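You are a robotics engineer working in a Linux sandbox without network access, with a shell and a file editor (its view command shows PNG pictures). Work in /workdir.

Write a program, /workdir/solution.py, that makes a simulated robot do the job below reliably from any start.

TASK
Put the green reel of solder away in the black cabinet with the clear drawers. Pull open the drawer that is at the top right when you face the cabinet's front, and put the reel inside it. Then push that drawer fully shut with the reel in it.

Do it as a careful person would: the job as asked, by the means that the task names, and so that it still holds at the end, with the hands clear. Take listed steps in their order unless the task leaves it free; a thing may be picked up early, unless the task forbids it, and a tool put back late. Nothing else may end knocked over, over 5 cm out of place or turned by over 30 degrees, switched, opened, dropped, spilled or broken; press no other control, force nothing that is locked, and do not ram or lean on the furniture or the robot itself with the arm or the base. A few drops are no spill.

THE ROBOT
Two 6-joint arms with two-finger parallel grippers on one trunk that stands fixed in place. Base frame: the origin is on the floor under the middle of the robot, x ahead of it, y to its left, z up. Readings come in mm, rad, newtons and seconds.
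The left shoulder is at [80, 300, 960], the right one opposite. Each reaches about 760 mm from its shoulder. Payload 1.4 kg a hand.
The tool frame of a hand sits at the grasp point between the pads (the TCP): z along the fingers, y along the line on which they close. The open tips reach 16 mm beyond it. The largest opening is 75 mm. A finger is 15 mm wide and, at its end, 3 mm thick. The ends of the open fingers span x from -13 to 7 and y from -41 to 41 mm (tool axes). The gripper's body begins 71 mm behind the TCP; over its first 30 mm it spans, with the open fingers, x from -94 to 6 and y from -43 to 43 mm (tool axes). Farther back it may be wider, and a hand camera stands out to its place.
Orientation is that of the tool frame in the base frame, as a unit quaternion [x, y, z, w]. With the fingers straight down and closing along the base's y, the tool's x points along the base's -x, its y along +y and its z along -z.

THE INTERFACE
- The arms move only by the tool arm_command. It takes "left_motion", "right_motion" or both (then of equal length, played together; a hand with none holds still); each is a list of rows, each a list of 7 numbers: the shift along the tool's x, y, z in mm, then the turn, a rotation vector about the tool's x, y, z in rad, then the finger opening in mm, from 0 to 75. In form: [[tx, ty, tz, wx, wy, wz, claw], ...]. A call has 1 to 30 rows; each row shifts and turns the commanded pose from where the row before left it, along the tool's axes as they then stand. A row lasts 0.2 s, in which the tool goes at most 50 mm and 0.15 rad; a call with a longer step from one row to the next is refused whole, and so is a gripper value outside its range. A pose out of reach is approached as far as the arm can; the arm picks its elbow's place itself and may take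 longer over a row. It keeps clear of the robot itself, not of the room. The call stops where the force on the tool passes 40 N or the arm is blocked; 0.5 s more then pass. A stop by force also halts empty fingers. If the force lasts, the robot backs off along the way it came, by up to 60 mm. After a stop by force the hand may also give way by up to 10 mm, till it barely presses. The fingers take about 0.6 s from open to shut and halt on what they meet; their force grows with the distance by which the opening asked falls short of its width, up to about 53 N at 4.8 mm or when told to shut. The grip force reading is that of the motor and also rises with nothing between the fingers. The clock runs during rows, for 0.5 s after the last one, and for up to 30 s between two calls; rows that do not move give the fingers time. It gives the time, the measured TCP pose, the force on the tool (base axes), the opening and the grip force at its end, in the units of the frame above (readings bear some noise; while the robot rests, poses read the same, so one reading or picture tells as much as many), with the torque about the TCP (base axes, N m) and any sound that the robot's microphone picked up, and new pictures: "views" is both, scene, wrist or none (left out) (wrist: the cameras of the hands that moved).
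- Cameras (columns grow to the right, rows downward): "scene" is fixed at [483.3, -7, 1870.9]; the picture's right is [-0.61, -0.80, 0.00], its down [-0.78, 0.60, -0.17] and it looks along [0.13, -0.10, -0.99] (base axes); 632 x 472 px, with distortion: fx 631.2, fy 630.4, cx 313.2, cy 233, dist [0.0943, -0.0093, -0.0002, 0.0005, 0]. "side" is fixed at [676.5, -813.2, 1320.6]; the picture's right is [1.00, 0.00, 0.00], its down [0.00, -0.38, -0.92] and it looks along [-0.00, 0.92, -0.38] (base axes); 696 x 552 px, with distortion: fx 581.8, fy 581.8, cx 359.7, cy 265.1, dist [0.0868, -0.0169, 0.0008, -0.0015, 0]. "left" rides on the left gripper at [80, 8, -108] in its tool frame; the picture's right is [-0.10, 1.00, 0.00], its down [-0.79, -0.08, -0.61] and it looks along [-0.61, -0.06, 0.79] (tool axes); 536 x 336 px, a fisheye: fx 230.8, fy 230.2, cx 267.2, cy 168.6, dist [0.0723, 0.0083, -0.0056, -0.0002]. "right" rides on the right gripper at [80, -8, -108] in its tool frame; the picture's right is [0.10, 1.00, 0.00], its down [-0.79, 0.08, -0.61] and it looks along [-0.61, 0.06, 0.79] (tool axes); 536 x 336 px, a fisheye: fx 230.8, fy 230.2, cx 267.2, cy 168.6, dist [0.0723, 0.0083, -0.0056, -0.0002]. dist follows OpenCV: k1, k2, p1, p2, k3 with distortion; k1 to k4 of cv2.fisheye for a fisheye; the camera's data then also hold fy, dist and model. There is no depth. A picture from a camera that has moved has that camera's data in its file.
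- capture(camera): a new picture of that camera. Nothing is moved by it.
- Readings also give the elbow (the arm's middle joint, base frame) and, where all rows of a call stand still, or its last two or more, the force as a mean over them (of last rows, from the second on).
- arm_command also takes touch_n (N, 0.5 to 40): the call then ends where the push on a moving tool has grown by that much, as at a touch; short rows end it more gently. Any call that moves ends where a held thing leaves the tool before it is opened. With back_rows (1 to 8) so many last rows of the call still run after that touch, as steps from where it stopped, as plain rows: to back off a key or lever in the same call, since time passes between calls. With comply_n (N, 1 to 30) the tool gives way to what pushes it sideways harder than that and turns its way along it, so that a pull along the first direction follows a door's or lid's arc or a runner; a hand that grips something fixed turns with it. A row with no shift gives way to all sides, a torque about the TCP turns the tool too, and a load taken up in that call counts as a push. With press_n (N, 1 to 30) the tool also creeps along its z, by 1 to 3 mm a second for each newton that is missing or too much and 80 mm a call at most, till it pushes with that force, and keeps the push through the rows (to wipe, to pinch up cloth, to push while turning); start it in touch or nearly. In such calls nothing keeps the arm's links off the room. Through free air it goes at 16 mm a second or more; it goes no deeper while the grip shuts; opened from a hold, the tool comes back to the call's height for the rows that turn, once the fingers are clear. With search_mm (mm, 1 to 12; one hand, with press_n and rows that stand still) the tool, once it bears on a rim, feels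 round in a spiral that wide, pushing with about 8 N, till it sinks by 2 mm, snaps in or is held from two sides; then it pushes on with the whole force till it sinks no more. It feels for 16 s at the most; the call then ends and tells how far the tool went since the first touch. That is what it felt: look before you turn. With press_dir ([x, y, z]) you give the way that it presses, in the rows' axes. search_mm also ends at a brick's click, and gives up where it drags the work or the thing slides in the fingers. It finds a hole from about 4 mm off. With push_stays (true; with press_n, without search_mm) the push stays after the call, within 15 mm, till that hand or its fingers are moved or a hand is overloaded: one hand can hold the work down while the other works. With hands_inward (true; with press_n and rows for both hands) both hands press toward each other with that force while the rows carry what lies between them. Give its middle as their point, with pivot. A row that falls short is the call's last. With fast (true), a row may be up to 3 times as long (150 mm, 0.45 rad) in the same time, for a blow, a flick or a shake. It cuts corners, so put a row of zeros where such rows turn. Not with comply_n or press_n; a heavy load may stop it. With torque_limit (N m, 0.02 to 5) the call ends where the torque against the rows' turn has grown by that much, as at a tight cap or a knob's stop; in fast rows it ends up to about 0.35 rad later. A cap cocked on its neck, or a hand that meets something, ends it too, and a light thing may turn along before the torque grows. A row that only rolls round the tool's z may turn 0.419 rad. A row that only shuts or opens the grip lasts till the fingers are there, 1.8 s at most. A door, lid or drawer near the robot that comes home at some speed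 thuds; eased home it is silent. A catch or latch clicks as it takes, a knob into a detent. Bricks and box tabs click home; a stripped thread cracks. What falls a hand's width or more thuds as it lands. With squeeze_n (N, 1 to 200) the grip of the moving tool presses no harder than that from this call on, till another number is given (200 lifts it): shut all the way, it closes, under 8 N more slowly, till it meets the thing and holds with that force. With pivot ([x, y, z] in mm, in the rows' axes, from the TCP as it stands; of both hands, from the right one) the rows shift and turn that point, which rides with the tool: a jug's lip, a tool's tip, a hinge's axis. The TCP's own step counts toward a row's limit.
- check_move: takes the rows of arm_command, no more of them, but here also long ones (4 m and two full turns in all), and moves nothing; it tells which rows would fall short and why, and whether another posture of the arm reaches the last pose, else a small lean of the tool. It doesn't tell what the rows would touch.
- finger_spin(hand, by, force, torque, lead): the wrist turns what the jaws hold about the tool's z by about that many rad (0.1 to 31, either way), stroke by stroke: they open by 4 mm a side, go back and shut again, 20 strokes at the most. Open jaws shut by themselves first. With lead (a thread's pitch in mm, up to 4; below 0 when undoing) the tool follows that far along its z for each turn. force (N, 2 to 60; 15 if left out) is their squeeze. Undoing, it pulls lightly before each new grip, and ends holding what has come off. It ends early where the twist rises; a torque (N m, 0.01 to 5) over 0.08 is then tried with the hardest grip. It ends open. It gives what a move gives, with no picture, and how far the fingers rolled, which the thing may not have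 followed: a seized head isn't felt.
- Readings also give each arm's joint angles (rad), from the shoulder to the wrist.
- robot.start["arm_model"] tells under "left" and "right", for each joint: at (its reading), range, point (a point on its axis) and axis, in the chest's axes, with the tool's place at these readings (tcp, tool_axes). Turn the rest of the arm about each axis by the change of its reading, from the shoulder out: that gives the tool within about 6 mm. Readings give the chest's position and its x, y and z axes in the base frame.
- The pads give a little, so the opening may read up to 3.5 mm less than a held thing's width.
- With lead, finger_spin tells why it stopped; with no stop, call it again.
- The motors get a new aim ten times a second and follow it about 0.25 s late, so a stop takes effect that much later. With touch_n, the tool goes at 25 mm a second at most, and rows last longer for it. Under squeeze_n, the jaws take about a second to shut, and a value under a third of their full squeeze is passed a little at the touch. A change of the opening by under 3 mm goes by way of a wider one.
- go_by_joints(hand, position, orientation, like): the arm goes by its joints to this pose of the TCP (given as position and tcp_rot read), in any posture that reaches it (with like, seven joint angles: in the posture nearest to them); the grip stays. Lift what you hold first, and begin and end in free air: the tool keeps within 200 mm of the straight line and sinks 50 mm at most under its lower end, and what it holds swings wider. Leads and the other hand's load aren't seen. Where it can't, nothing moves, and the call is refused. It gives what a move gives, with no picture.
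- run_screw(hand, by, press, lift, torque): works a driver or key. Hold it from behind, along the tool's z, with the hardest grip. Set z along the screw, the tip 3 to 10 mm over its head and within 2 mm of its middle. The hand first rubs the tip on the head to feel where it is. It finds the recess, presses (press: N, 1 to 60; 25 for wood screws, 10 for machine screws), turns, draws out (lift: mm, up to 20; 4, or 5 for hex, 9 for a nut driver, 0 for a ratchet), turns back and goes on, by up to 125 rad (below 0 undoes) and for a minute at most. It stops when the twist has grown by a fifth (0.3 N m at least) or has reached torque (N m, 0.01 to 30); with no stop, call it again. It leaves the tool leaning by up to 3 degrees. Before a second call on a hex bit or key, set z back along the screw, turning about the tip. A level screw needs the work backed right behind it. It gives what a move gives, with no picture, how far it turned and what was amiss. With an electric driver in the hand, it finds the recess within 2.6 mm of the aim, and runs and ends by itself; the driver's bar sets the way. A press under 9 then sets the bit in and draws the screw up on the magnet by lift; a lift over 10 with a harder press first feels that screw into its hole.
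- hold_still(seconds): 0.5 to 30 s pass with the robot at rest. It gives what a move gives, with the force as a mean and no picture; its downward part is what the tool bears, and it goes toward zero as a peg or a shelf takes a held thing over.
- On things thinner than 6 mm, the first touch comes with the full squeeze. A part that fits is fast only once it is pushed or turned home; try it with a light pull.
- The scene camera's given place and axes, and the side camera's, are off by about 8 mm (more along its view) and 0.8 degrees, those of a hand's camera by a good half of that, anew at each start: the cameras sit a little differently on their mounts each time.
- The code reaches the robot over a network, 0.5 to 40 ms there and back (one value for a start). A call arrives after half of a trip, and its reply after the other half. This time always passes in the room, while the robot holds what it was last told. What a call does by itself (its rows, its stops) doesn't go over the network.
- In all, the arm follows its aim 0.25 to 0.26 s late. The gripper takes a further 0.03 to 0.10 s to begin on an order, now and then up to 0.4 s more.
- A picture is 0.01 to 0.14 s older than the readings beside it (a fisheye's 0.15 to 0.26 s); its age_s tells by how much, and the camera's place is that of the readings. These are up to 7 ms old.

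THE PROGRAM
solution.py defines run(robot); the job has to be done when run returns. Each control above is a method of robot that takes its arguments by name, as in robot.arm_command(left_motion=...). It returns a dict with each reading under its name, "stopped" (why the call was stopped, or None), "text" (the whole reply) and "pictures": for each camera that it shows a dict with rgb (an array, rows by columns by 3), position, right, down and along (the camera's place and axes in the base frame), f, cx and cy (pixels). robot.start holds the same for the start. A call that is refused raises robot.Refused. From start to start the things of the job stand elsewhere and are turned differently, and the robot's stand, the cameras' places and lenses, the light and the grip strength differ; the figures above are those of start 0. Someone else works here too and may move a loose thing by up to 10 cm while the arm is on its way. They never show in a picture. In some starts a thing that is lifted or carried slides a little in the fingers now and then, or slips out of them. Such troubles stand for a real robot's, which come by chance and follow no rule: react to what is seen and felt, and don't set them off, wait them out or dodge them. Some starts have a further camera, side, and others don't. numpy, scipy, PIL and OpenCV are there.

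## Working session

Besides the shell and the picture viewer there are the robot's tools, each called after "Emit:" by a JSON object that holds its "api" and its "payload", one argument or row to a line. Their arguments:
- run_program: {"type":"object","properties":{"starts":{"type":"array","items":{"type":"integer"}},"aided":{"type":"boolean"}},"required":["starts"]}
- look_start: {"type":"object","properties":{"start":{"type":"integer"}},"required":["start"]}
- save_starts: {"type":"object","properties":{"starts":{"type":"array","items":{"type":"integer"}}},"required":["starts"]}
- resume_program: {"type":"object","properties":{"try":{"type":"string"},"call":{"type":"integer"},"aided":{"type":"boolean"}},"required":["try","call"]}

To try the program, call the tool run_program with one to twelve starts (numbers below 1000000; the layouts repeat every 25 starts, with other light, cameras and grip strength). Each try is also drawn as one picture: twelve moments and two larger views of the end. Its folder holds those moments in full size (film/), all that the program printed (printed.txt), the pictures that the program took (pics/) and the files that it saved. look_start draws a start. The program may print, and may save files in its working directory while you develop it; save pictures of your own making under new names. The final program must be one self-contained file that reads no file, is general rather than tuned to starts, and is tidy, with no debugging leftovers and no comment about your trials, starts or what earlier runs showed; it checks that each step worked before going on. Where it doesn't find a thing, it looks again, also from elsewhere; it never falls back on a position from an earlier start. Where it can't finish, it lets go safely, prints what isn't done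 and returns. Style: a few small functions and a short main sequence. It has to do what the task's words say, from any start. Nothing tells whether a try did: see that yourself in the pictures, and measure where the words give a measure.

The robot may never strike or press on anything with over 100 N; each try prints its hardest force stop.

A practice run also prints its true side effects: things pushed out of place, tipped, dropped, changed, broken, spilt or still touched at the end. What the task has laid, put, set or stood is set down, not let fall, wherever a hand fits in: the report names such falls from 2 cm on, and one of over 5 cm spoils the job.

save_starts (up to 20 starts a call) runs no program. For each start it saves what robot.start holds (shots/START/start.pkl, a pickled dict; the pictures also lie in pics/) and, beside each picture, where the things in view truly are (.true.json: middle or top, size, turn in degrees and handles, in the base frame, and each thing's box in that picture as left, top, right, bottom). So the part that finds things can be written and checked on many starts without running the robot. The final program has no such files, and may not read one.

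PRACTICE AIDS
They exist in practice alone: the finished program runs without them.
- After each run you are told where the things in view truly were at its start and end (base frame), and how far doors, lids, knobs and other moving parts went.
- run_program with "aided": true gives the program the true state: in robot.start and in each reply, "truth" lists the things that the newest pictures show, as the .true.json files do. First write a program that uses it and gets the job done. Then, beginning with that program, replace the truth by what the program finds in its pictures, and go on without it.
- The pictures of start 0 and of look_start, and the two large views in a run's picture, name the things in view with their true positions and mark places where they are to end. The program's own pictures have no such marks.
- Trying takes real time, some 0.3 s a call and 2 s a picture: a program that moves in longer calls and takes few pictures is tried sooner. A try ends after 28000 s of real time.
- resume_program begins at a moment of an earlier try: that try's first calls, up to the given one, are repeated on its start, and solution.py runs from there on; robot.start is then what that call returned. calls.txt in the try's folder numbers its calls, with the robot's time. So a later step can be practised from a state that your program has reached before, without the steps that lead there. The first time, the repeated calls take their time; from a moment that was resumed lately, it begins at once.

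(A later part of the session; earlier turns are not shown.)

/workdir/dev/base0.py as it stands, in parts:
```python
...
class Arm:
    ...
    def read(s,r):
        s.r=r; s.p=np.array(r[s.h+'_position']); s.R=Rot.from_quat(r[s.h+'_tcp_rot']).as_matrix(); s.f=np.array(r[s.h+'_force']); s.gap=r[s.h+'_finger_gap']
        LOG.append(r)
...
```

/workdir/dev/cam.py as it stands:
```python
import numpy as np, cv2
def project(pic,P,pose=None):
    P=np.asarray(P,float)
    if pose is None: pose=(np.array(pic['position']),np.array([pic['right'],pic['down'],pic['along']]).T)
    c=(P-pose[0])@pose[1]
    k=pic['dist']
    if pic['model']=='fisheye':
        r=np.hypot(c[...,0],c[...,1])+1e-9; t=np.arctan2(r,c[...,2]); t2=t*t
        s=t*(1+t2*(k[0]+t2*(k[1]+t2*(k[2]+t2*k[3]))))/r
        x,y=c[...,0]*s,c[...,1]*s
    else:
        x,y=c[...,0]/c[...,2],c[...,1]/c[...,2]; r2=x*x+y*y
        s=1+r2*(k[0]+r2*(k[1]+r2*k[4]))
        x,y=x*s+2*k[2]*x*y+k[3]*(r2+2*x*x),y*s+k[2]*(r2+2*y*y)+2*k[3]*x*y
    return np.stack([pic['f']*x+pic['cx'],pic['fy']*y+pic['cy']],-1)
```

View /workdir/pics/z.png

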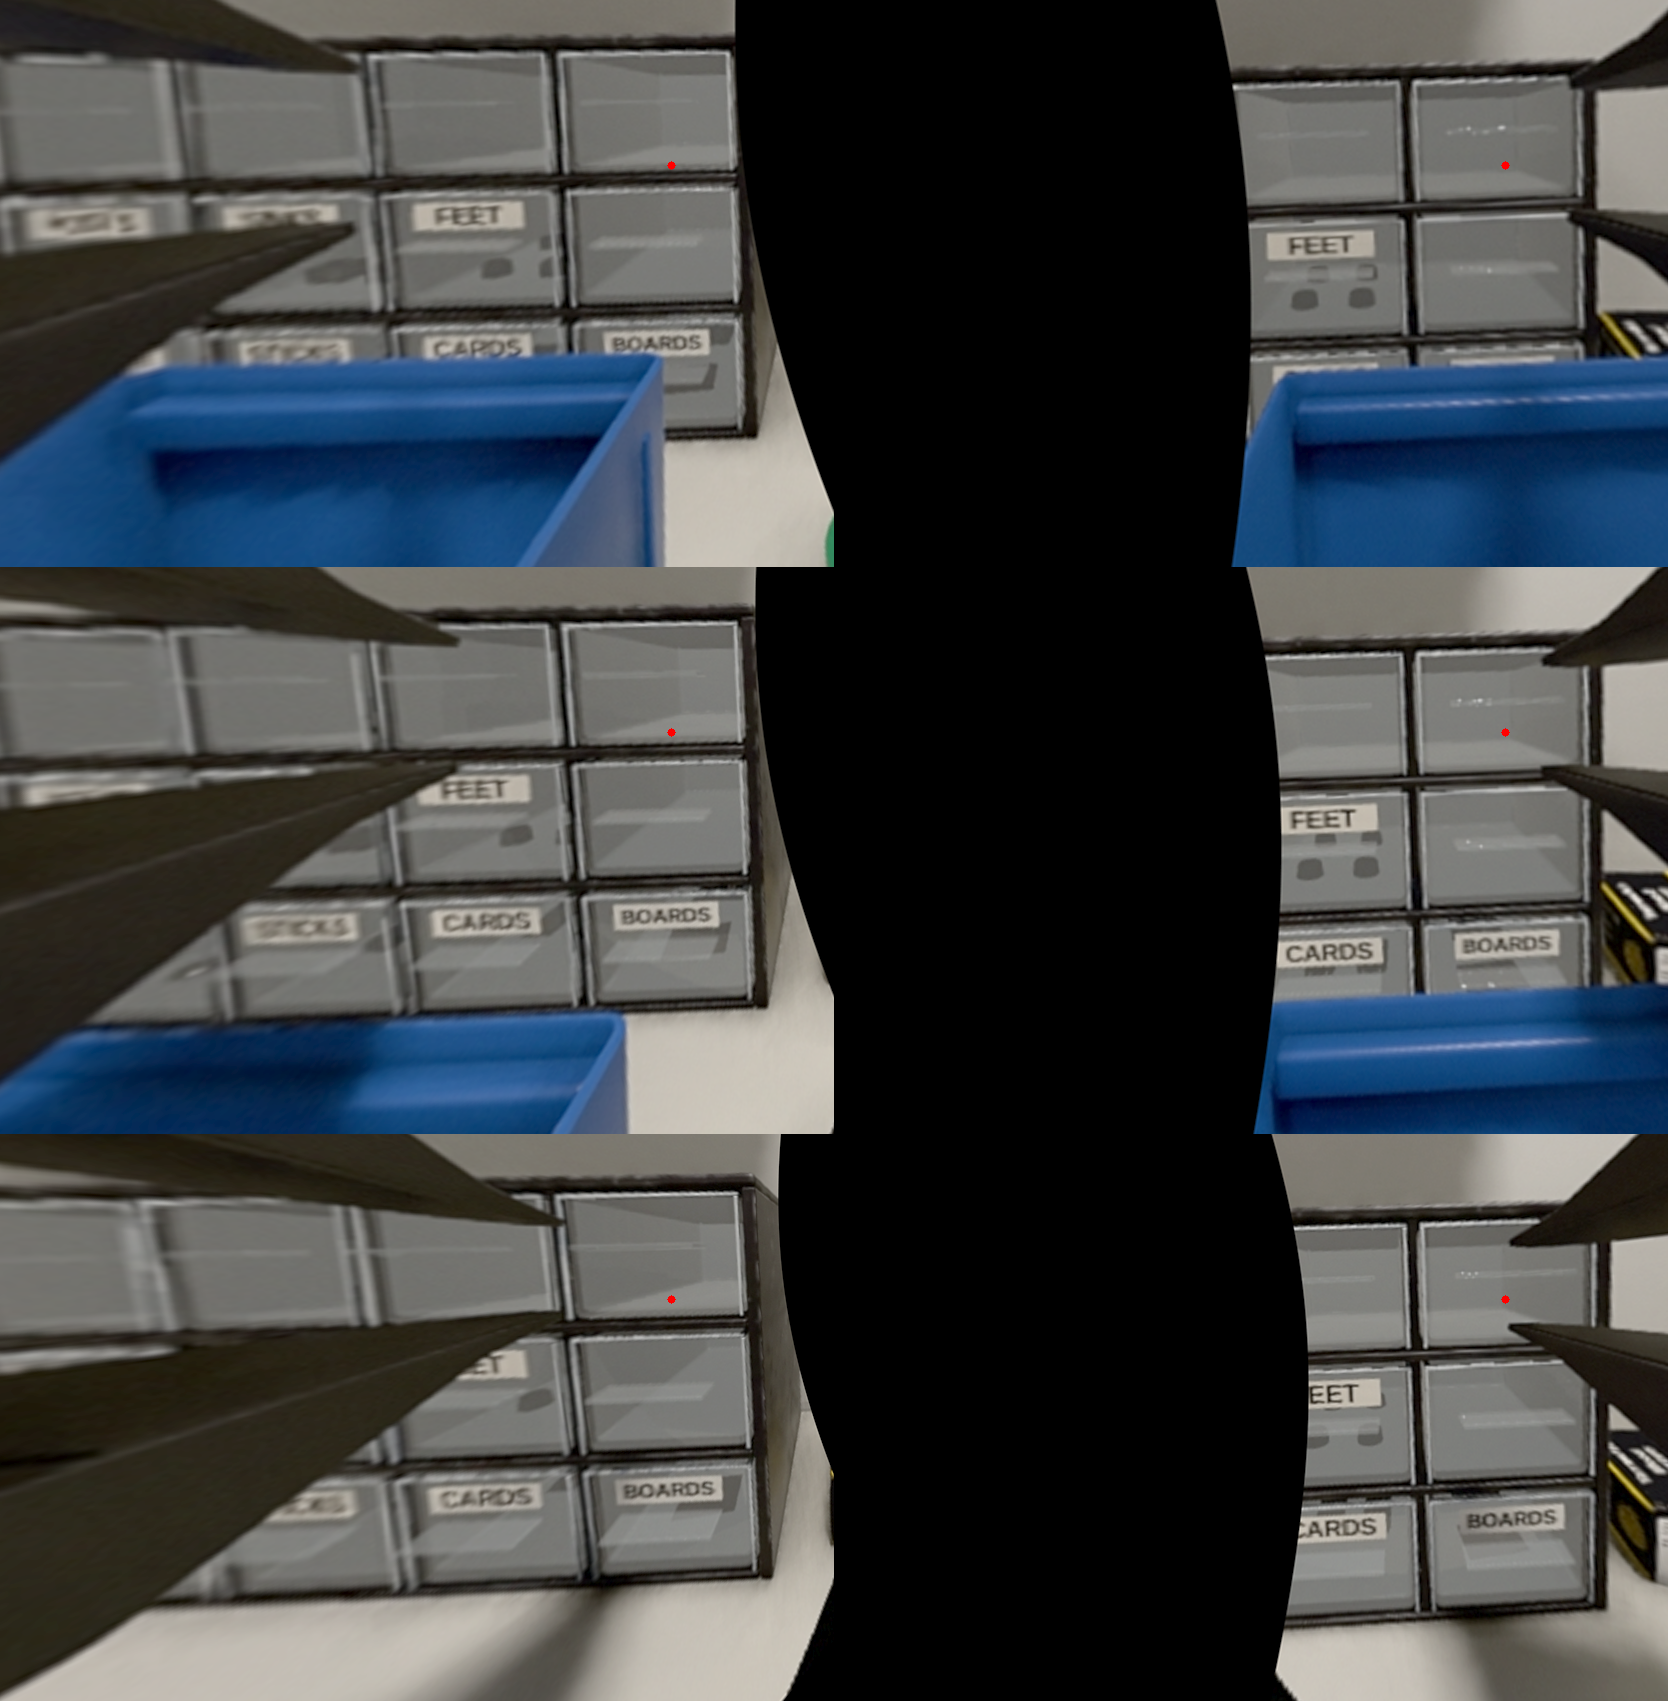

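```bash
cd /workdir/dev; cat > grid0.py <<'E'
import numpy as np,cv2
from cam import project
from scipy.spatial.transform import Rotation as Rot
from scipy.optimize import least_squares
from scipy import ndimage as ndi
PY,PZ,W,H=102.,77.5,95.,70.
def samp(img,uv,fill=np.nan):
    return ndi.map_coordinates(img,[uv[...,1],uv[...,0]],order=1,cval=fill)
def edges(W=W,H=H,n=7):
    P=[];N=[];I=[]
    t=np.linspace(-.4,.4,n)
    for c in range(4):
        for r in range(3):
            o=np.array([0,c*PY,-r*PZ])
            for k,s in enumerate((1,-1)):
                for a in t:
                    P.append(o+[0,s*W/2,a*H]);N.append([0,s,0]);I.append((c,r,k))
                    P.append(o+[0,a*W,s*H/2]);N.append([0,0,s]);I.append((c,r,2+k))
    return np.array(P),np.array(N,float),np.array(I)
def logimg(pic): return np.log(pic['rgb'].astype(np.float32).mean(2)+8)
def perturb(pose,x): return pose[0]+x[:3],Rot.from_rotvec(x[3:]).as_matrix()@pose[1]
def coarse(pic,pose):
    L=logimg(pic); P,N,I=edges(n=4)
    Ld=ndi.gaussian_filter(ndi.minimum_filter(L,3),1); Lb=ndi.gaussian_filter(L,1.5)
    def score(x):
        ps=perturb(pose,x)
        d=samp(Lb,project(pic,P-10*N,ps))-samp(Ld,project(pic,P+3.5*N,ps))
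        return np.nansum(np.clip(d,-.2,.8))
    rng=np.random.default_rng(0)
    sig=np.array([15,15,15,.05,.05,.05])
    X=rng.normal(size=(1500,6))*sig
    for it in range(8):
        s=np.array([score(x) for x in X]); X=X[np.argsort(-s)[:30]]; sig*=.6
        X=np.r_[X,np.repeat(X,12,0)+rng.normal(size=(360,6))*sig]
    return perturb(pose,X[0]),s.max()
def refine(pic,pose,W=W,H=H):
    L=ndi.gaussian_filter(logimg(pic),.6); P,N,I=edges(W,H)
    G=ndi.gaussian_filter(pic['rgb'].astype(np.float32).mean(2),.6)
    for rad in (5,3,2.5):
        uv=project(pic,P,pose); T=project(pic,P+np.cross(N,[1,0,0]),pose)-uv; T/=np.linalg.norm(T,axis=1)[:,None]
        n=np.c_[T[:,1],-T[:,0]]; sc=((project(pic,P+N,pose)-uv)*n).sum(1); n*=np.sign(sc)[:,None]
        ts=np.arange(-rad,rad+.01,.25)
        pts=uv[:,None]+ts[None,:,None]*n[:,None]
        g=sum(samp(G,pts-.75*n[:,None]+k*T[:,None])-samp(G,pts+.75*n[:,None]+k*T[:,None]) for k in (-1.5,0,1.5))/3
        ok=~np.isnan(g).any(1); g=np.nan_to_num(g)
        j=g.argmax(1); ok&=(g.max(1)>15)&(j>0)&(j<len(ts)-1)&(np.abs(sc)>.4)
        tgt=uv+ts[j][:,None]*n
        f=lambda x:((project(pic,P[ok],perturb(pose,x))-tgt[ok])*n[ok]).sum(1)
        r=least_squares(f,np.zeros(6),loss='cauchy',f_scale=.5,x_scale=[1,1,1,.005,.005,.005])
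        pose=perturb(pose,r.x)
    return pose,r.fun/np.abs(sc[ok]),I[ok],r.fun
if __name__=='__main__':
    import pickle
    np.set_printoptions(precision=1,suppress=True)
    L=pickle.load(open('../runs/004_start0/log.pkl','rb'))
    r=[x for x in L if x['pictures'].get('right') is not None][-6:]
    out=[]
    for a in r:
        pic=a['pictures']['right']; O=np.array([786,-73,936.])
        p0=(np.array(pic['position'])-O,np.array([pic['right'],pic['down'],pic['along']]).T)
        p1,s=coarse(pic,p0); p2,res,I,px=refine(pic,p1)
        print(round(s),p2[0]-p0[0],np.degrees(Rot.from_matrix(p2[1]@p0[1].T).as_rotvec()),len(res),np.median(abs(px)).round(2),[round(np.median(res[I[:,2]==k]),2) for k in range(4)])
        yy,zz=np.meshgrid(np.arange(380,-80,-0.5),np.arange(70,-220,-0.5))
        uv=project(pic,np.stack([0*yy,yy,zz],-1),p2).astype(np.float32)
        im=cv2.remap(pic['rgb'],uv[...,0],uv[...,1],cv2.INTER_CUBIC)
        im=(255*(im/255.)**0.7).astype('uint8')
        for p in edges()[0]: cv2.circle(im,(int((380-p[1])*2),int((70-p[2])*2)),1,(255,0,0),-1)
        out.append(im)
    W_=np.vstack([np.hstack([out[k],out[k+3]]) for k in range(3)])
    cv2.imwrite('../pics/z.png',W_[...,::-1])
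E
time python3 grid0.py
```

```text
119 [  6.3  -0.7 -20.3] [ 0.8  3.7 -2.2] 187 0.64 [np.float64(-0.72), np.float64(-1.55), np.float64(1.06), np.float64(1.12)]
122 [  5.4   2.6 -23.3] [ 1.   3.3 -2.1] 202 0.5 [np.float64(-1.76), np.float64(-0.69), np.float64(1.06), np.float64(0.45)]
110 [  6.9   3.7 -24.1] [ 1.3  3.4 -1.6] 158 0.29 [np.float64(1.64), np.float64(0.1), np.float64(0.2), np.float64(0.07)]
61 [ 15.1 -16.6  -1. ] [1.4 3.4 1.7] 111 0.31 [np.float64(-0.93), np.float64(-0.31), np.float64(0.34), np.float64(1.54)]
57 [ 16.9 -11.3   2.7] [1.8 4.2 1.3] 111 0.26 [np.float64(-0.54), np.float64(-0.05), np.float64(0.28), np.float64(1.77)]
59 [13.3  0.2 -2.4] [ 2.1  3.1 -1.4] 105 0.26 [np.float64(-1.11), np.float64(-0.02), np.float64(0.17), np.float64(0.06)]
real	0m3.258s
user	0m3.057s
sys	0m0.265s
```

View /workdir/pics/z.png

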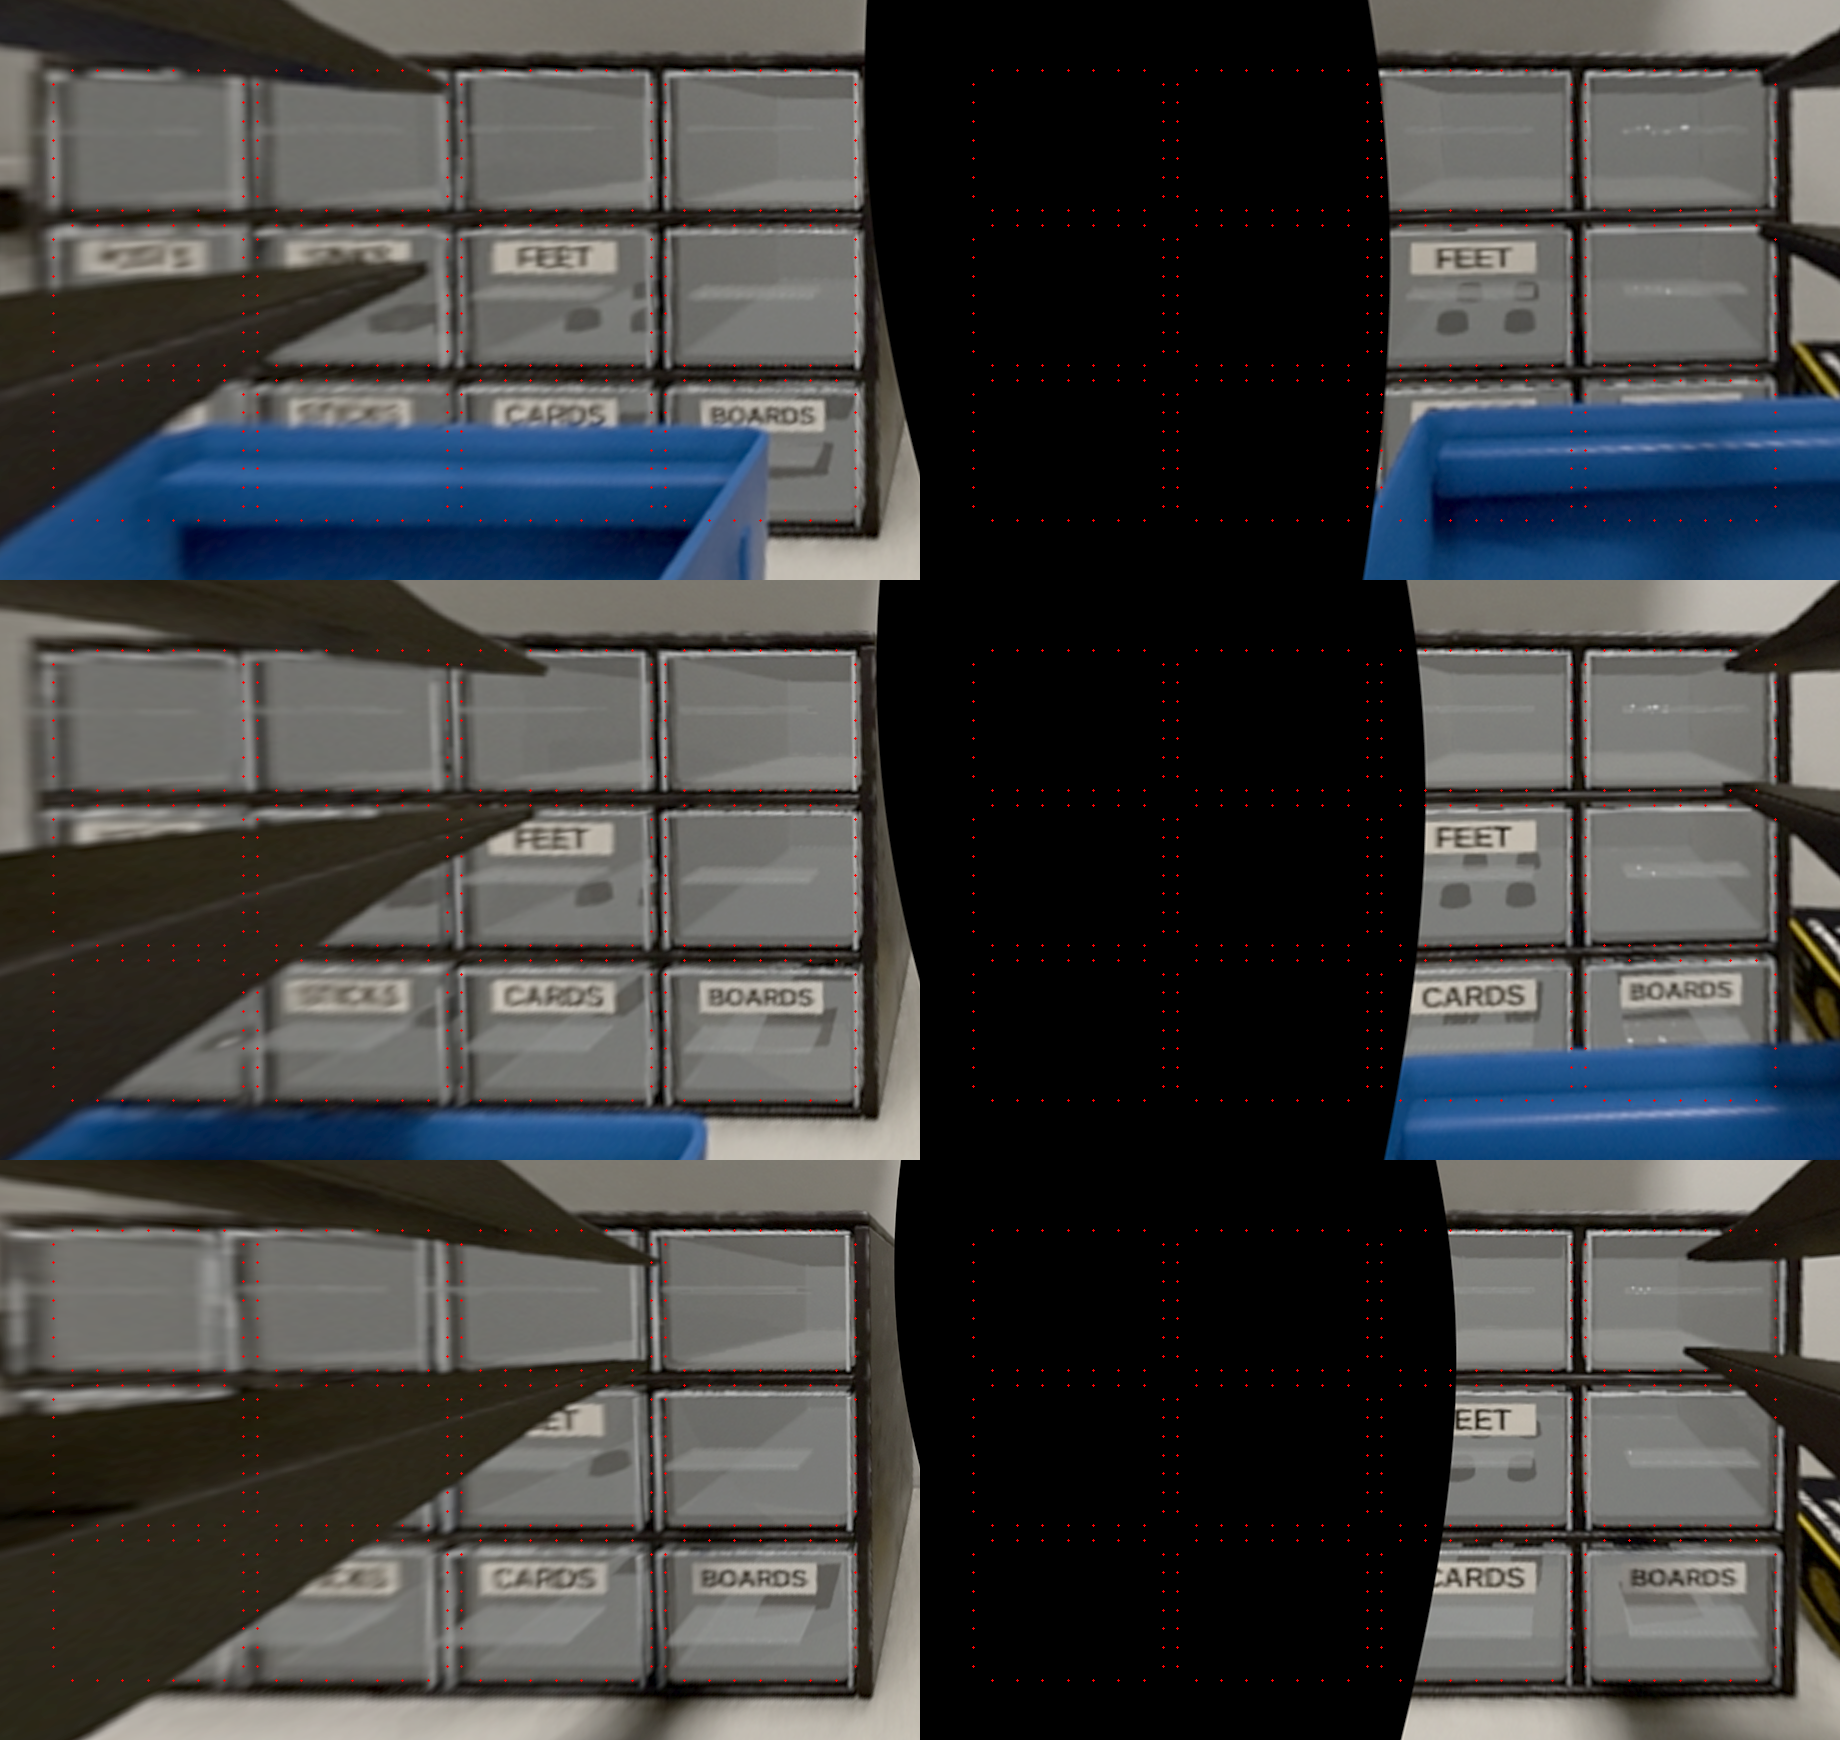

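```bash
cd /workdir/dev; python3 - <<'E'
import pickle,numpy as np,cv2
from cam import *
from scipy.spatial.transform import Rotation as Rot
np.set_printoptions(precision=2,suppress=True,linewidth=200)
out=[]
for s in range(12):
    st=pickle.load(open(f'../shots/{s}/start.pkl','rb'))
    pic=st['pictures']['right']; p=np.array(st['right_position']); R=Rot.from_quat(st['right_tcp_rot']).as_matrix()
    c=R.T@(pic['position']-p); Rc=R.T@np.array([pic['right'],pic['down'],pic['along']]).T
    print(s,c,Rc.T.ravel(),pic['rgb'].shape,pic['f'],pic['cx'],pic['cy'],pic['dist'])
    # view of the plane x=7 in the tool frame
    yy,zz=np.meshgrid(np.arange(-80,80,0.3),np.arange(35,-80,-0.3))
    uv=project(pic,np.stack([0*yy+7,yy,zz],-1),(c,Rc)).astype(np.float32)
    im=cv2.remap(pic['rgb'],uv[...,0],uv[...,1],cv2.INTER_CUBIC)
    im=(255*(im/255.)**0.55).astype('uint8')
    for y in (-37.5,37.5):
        for z in (16,0,-56): cv2.circle(im,(int((y+80)/.3),int((35-z)/.3)),3,(255,0,0),-1)
    out.append(im)
W=np.vstack([np.hstack(out[k:k+3]) for k in range(0,12,3)])
cv2.imwrite('../pics/z.png',W[...,::-1])
E
```

```text
0 [  79.91   -7.33 -106.76] [ 0.1   1.   -0.   -0.79  0.08 -0.61 -0.61  0.06  0.79] (336, 536, 3) 230.8 267.2 168.6 [ 0.07  0.01 -0.01 -0.  ]
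1 [  79.97   -7.7  -107.12] [ 0.1   1.   -0.   -0.79  0.08 -0.61 -0.61  0.06  0.79] (336, 536, 3) 230.8 267.2 168.6 [ 0.07  0.01 -0.01 -0.  ]
2 [  79.36   -7.56 -106.83] [ 0.1   1.    0.   -0.79  0.08 -0.61 -0.61  0.06  0.79] (336, 536, 3) 230.8 267.2 168.6 [ 0.07  0.01 -0.01 -0.  ]
3 [  80.13   -7.74 -106.75] [ 0.1   1.    0.   -0.79  0.08 -0.61 -0.61  0.06  0.79] (336, 536, 3) 230.8 267.2 168.6 [ 0.07  0.01 -0.01 -0.  ]
4 [  80.11   -8.16 -106.23] [ 0.1   1.   -0.   -0.79  0.08 -0.61 -0.61  0.06  0.79] (336, 536, 3) 230.8 267.2 168.6 [ 0.07  0.01 -0.01 -0.  ]
5 [  79.99   -7.61 -106.45] [ 0.1   1.    0.   -0.79  0.08 -0.61 -0.61  0.06  0.79] (336, 536, 3) 230.8 267.2 168.6 [ 0.07  0.01 -0.01 -0.  ]
6 [  80.     -7.65 -106.3 ] [ 0.1   1.   -0.   -0.79  0.08 -0.61 -0.61  0.06  0.79] (336, 536, 3) 230.8 267.2 168.6 [ 0.07  0.01 -0.01 -0.  ]
7 [  79.92   -8.26 -106.44] [ 0.1   1.   -0.   -0.79  0.08 -0.61 -0.61  0.06  0.79] (336, 536, 3) 230.8 267.2 168.6 [ 0.07  0.01 -0.01 -0.  ]
8 [  80.1    -7.69 -106.6 ] [ 0.1   1.   -0.   -0.79  0.08 -0.61 -0.61  0.06  0.79] (336, 536, 3) 230.8 267.2 168.6 [ 0.07  0.01 -0.01 -0.  ]
9 [  79.6    -7.95 -106.77] [ 0.1   1.   -0.   -0.79  0.08 -0.61 -0.61  0.06  0.79] (336, 536, 3) 230.8 267.2 168.6 [ 0.07  0.01 -0.01 -0.  ]
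10 [  79.57   -7.67 -106.44] [ 0.1   1.   -0.   -0.79  0.08 -0.61 -0.61  0.06  0.79] (336, 536, 3) 230.8 267.2 168.6 [ 0.07  0.01 -0.01 -0.  ]
11 [  79.4    -8.43 -106.57] [ 0.1   1.    0.   -0.79  0.08 -0.61 -0.61  0.06  0.79] (336, 536, 3) 230.8 267.2 168.6 [ 0.07  0.01 -0.01 -0.  ]
```

View /workdir/pics/z.png

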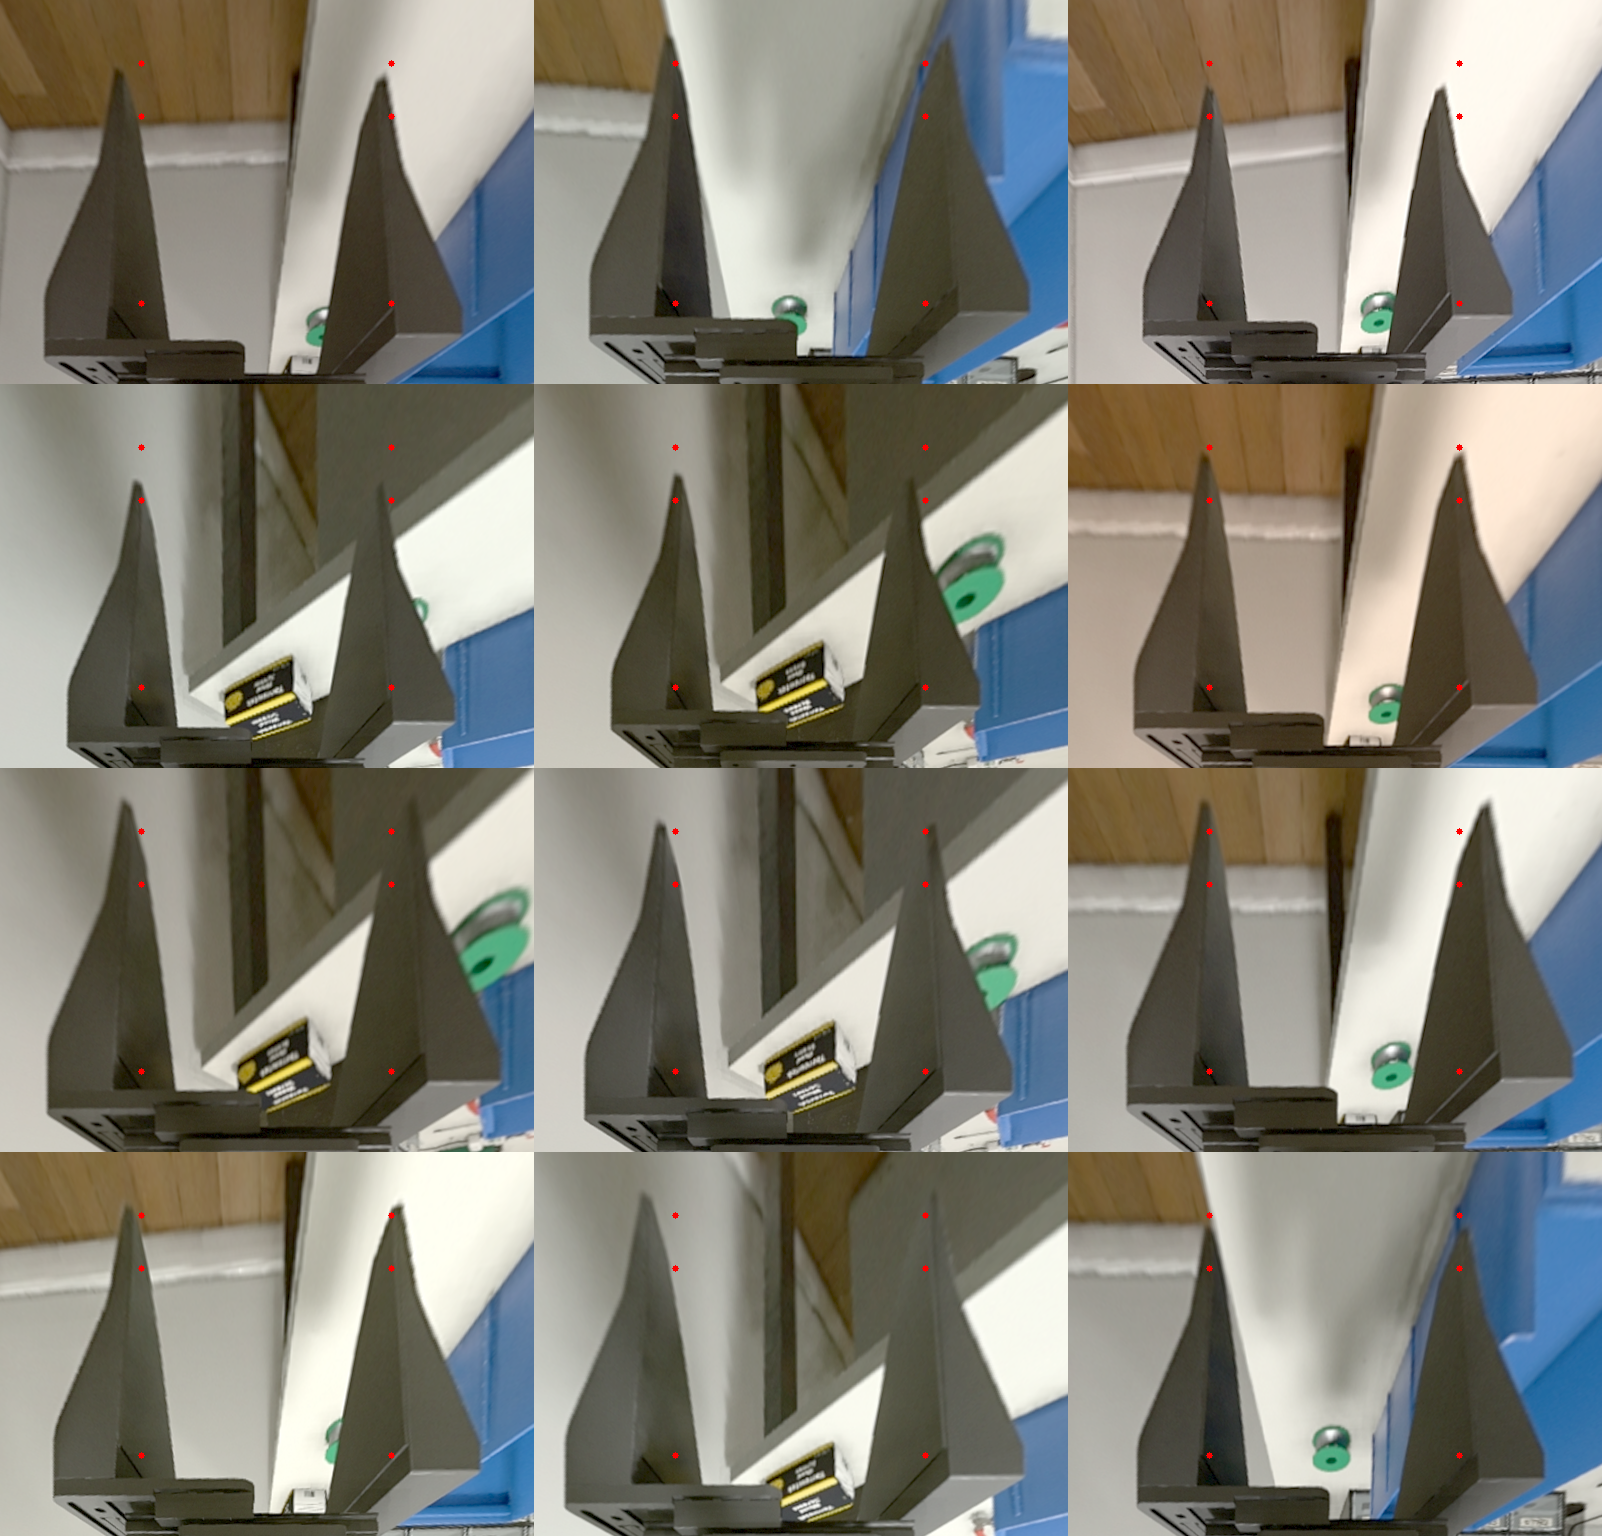

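```bash
cd /workdir/dev; cat > fing0.py <<'E'
import pickle,numpy as np,cv2
from cam import *
from grid0 import samp
from scipy.spatial.transform import Rotation as Rot
from scipy import ndimage as ndi
from scipy.optimize import least_squares
np.set_printoptions(precision=2,suppress=True,linewidth=200)
def mount(r,h):
    pic=r['pictures'][h]; p=np.array(r[h+'_position']); R=Rot.from_quat(r[h+'_tcp_rot']).as_matrix()
    return R.T@(pic['position']-p), R.T@np.array([pic['right'],pic['down'],pic['along']]).T
D=[]
for s in range(40):
    st=pickle.load(open(f'../shots/{s}/start.pkl','rb'))
    for h in ('right','left'):
        c,Rc=mount(st,h); D.append(dict(pic=st['pictures'][h],c=np.array([80,-8 if h=='right' else 8,-108.]),R=Rc,gap=st[h+'_finger_gap'],id=len(D),name=f'{s}{h}'))
for r in pickle.load(open('../runs/005_start0/log.pkl','rb'))[1:]:
    if 'right' in r['pictures']:
        D.append(dict(pic=r['pictures']['right'],c=D[0]['c'],R=D[0]['R'],gap=r['right_finger_gap'],id=0,name='x'))
for d in D: d['L']=ndi.gaussian_filter(np.log(d['pic']['rgb'].astype(np.float32).mean(2)+8),.6); d['G']=ndi.gaussian_filter(d['pic']['rgb'].astype(np.float32).mean(2),.6)
# segments: a, b, outward (y measured from the pad outward)
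M=np.array([[[6,11,-14],[6,22,-44]],[[-7,0,12],[-40,0,-25]],[[6,22,-48],[6,22,-56]],[[6,3.5,12],[6,8,-4]],[[6,0.6,16],[6,1.4,16]]],float)
OUT=np.array([[0,1,0],[0,-1,0],[0,1,0],[0,1,0],[0,0,1.]]); NP=[8,10,3,5,2]
def pts(M,gap):
    P=[];T=[];O=[];I=[]
    for sg in (1,-1):
        for k,((a,b),o,n) in enumerate(zip(M,OUT,NP)):
            if k==1 and gap<20: continue
            for t in np.linspace(0,1,n):
                f=np.array([1,sg,1]); P.append((a+t*(b-a)+[0,gap/2,0])*f); T.append((b-a)*f/np.linalg.norm(b-a)); O.append(o*f); I.append((k,sg))
    return np.array(P),np.array(T),np.array(O),np.array(I)
def normals(d,P,T,O,pose):
    uv=project(d['pic'],P,pose); t=project(d['pic'],P+T,pose)-uv; t/=np.linalg.norm(t,axis=1)[:,None]
    n=np.c_[t[:,1],-t[:,0]]; n*=np.sign(((project(d['pic'],P+O,pose)-uv)*n).sum(1))[:,None]
    return uv,n
def coarse(d,M):
    P,T,O,I=pts(M,d['gap']); uv,n=normals(d,P,T,O,(d['c'],d['R']))
    g=np.arange(-10,10.1,1.); X=np.stack(np.meshgrid(g,g,g),-1).reshape(-1,3)
    uv=project(d['pic'],P[None]-X[:,None],(d['c'],d['R']))
    s=np.nansum(np.clip(samp(d['L'],uv+2*n)-samp(d['L'],uv-2*n),-.1,.7),1)
    return X[s.argmax()],s.max()
def meas(d,M,off,rad):
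    P,T,O,I=pts(M,d['gap']); pose=(d['c']+off[:3],Rot.from_rotvec(off[3:]).as_matrix()@d['R']); uv,n=normals(d,P,T,O,pose)
    ts=np.arange(-rad,rad+.01,.2); q=uv[:,None]+ts[None,:,None]*n[:,None]
    g=np.nan_to_num(samp(d['G'],q+.75*n[:,None])-samp(d['G'],q-.75*n[:,None])); j=g.argmax(1)
    ok=(g.max(1)>12)&(j>0)&(j<len(ts)-1)
    return uv+ts[j][:,None]*n,n,ok
if __name__=='__main__':
    off=np.zeros((80,6))
    for it in range(4):
        if it<2:
            for d in D[:80]: off[d['id']]=np.r_[coarse(d,M)[0],0,0,0]
        ms=[meas(d,M,off[d['id']],[5,4,2.5,2][it]) for d in D]
        M0=M.copy()
        def f(x):
            MM=x[:30].reshape(5,2,3); o=x[30:].reshape(80,6); r=[]; cache={}
            for d,(t,n,ok) in zip(D,ms):
                g=round(d['gap'],1)
                if g not in cache: cache[g]=pts(MM,g)[0]
                oo=o[d['id']]
                e=((project(d['pic'],cache[g],(d['c']+oo[:3],Rot.from_rotvec(oo[3:]).as_matrix()@d['R']))-t)*n).sum(1)[ok]
                r.append(e/np.sqrt(1+e*e/1.0)/.4)
            return np.concatenate(r+[(o/[3,3,3,.005,.005,.005]).ravel(),(MM-M0).ravel()/3,(MM[:,:,2]-M0[:,:,2]).ravel()/.3,MM[1,:,1]/.5])
        x=np.r_[M.ravel(),off.ravel()]
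        for k in range(3):
            r0=f(x); J=np.zeros((len(r0),len(x)))
            for j in range(30): dx=x.copy(); dx[j]+=1e-3; J[:,j]=(f(dx)-r0)/1e-3
            own=np.concatenate([np.full(m[2].sum(),d['id']) for d,m in zip(D,ms)]+[np.repeat(np.arange(80),6)])
            for j in range(6):
                dx=x.copy(); dx[30+j::6]+=1e-5; col=(f(dx)-r0)/1e-5
                J[np.arange(len(own)),30+j+6*own]=col[:len(own)]
            x=x-.8*np.linalg.lstsq(J,r0,rcond=None)[0]
        M=x[:30].reshape(5,2,3); off=x[30:].reshape(80,6)
        print(it,np.median(abs(r0))*.4,off.mean(0),off.std(0)); print(M.reshape(5,6))
    pickle.dump((M,off),open('fing.pkl','wb'))
    out=[]
    for d in D[:6]+D[80::4]:
        o=off[d['id']]; im=cv2.resize((255*(d['pic']['rgb'][110:300,60:440]/255.)**.55).astype('uint8'),None,fx=1.7,fy=1.7)
        for u in project(d['pic'],pts(M,d['gap'])[0],(d['c']+o[:3],Rot.from_rotvec(o[3:]).as_matrix()@d['R'])): cv2.circle(im,(int((u[0]-60+.5)*1.7),int((u[1]-110+.5)*1.7)),1,(255,0,0),-1)
        out.append(im)
    cv2.imwrite('../pics/z.png',np.vstack([np.hstack(out[k:k+3]) for k in (0,3,6)])[...,::-1])
E
time python3 fing0.py
```

```text
0 0.18258013796172087 [-0.09  0.12  0.61 -0.    0.   -0.  ] [3.88 2.76 4.18 0.   0.   0.  ]
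[[  8.07   6.82 -14.2    8.41  18.92 -44.21]
 [ -4.64  -0.88  12.09 -37.79   0.98 -25.09]
 [  8.55  21.53 -48.01   9.45  21.84 -55.95]
 [  8.4    0.85  12.07   7.81   4.09  -3.92]
 [  6.02   5.04  15.85   5.97   0.27  15.92]]
1 0.1828639417380737 [ 0.11  0.13  0.28 -0.    0.   -0.  ] [3.8  2.63 4.13 0.   0.   0.  ]
[[  8.46   6.18 -14.16   8.51  18.67 -44.25]
 [ -2.34  -1.32  12.12 -36.49   0.61 -25.06]
 [  9.01  20.2  -48.15  12.59  18.61 -56.02]
 [  8.26   1.55  12.09   8.19   4.58  -3.87]
 [  3.99   6.37  15.81   5.86   5.59  15.85]]
2 0.16114445887423998 [ 0.16  0.2   0.11 -0.    0.    0.  ] [3.85 2.66 4.13 0.   0.   0.  ]
[[  8.42   6.22 -14.18   8.66  18.47 -44.26]
 [ -2.46  -1.18  12.11 -36.24   0.54 -25.05]
 [  8.68  20.08 -48.16  11.71  19.39 -56.02]
 [  8.24   1.54  12.09   8.19   4.56  -3.87]
 [  3.98   6.47  15.78   6.08   6.06  15.84]]
3 0.17988694625968654 [ 0.15  0.22  0.12 -0.    0.    0.  ] [3.87 2.68 4.13 0.   0.   0.  ]
[[  8.45   6.2  -14.18   8.67  18.45 -44.27]
 [ -2.5   -1.17  12.09 -36.32   0.56 -25.04]
 [  8.64  20.12 -48.16  11.64  19.49 -56.02]
 [  8.23   1.55  12.09   8.21   4.54  -3.87]
 [  4.17   6.73  15.74   6.1    5.95  15.83]]
real	0m16.426s
user	0m17.058s
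sys	0m1.563s
```

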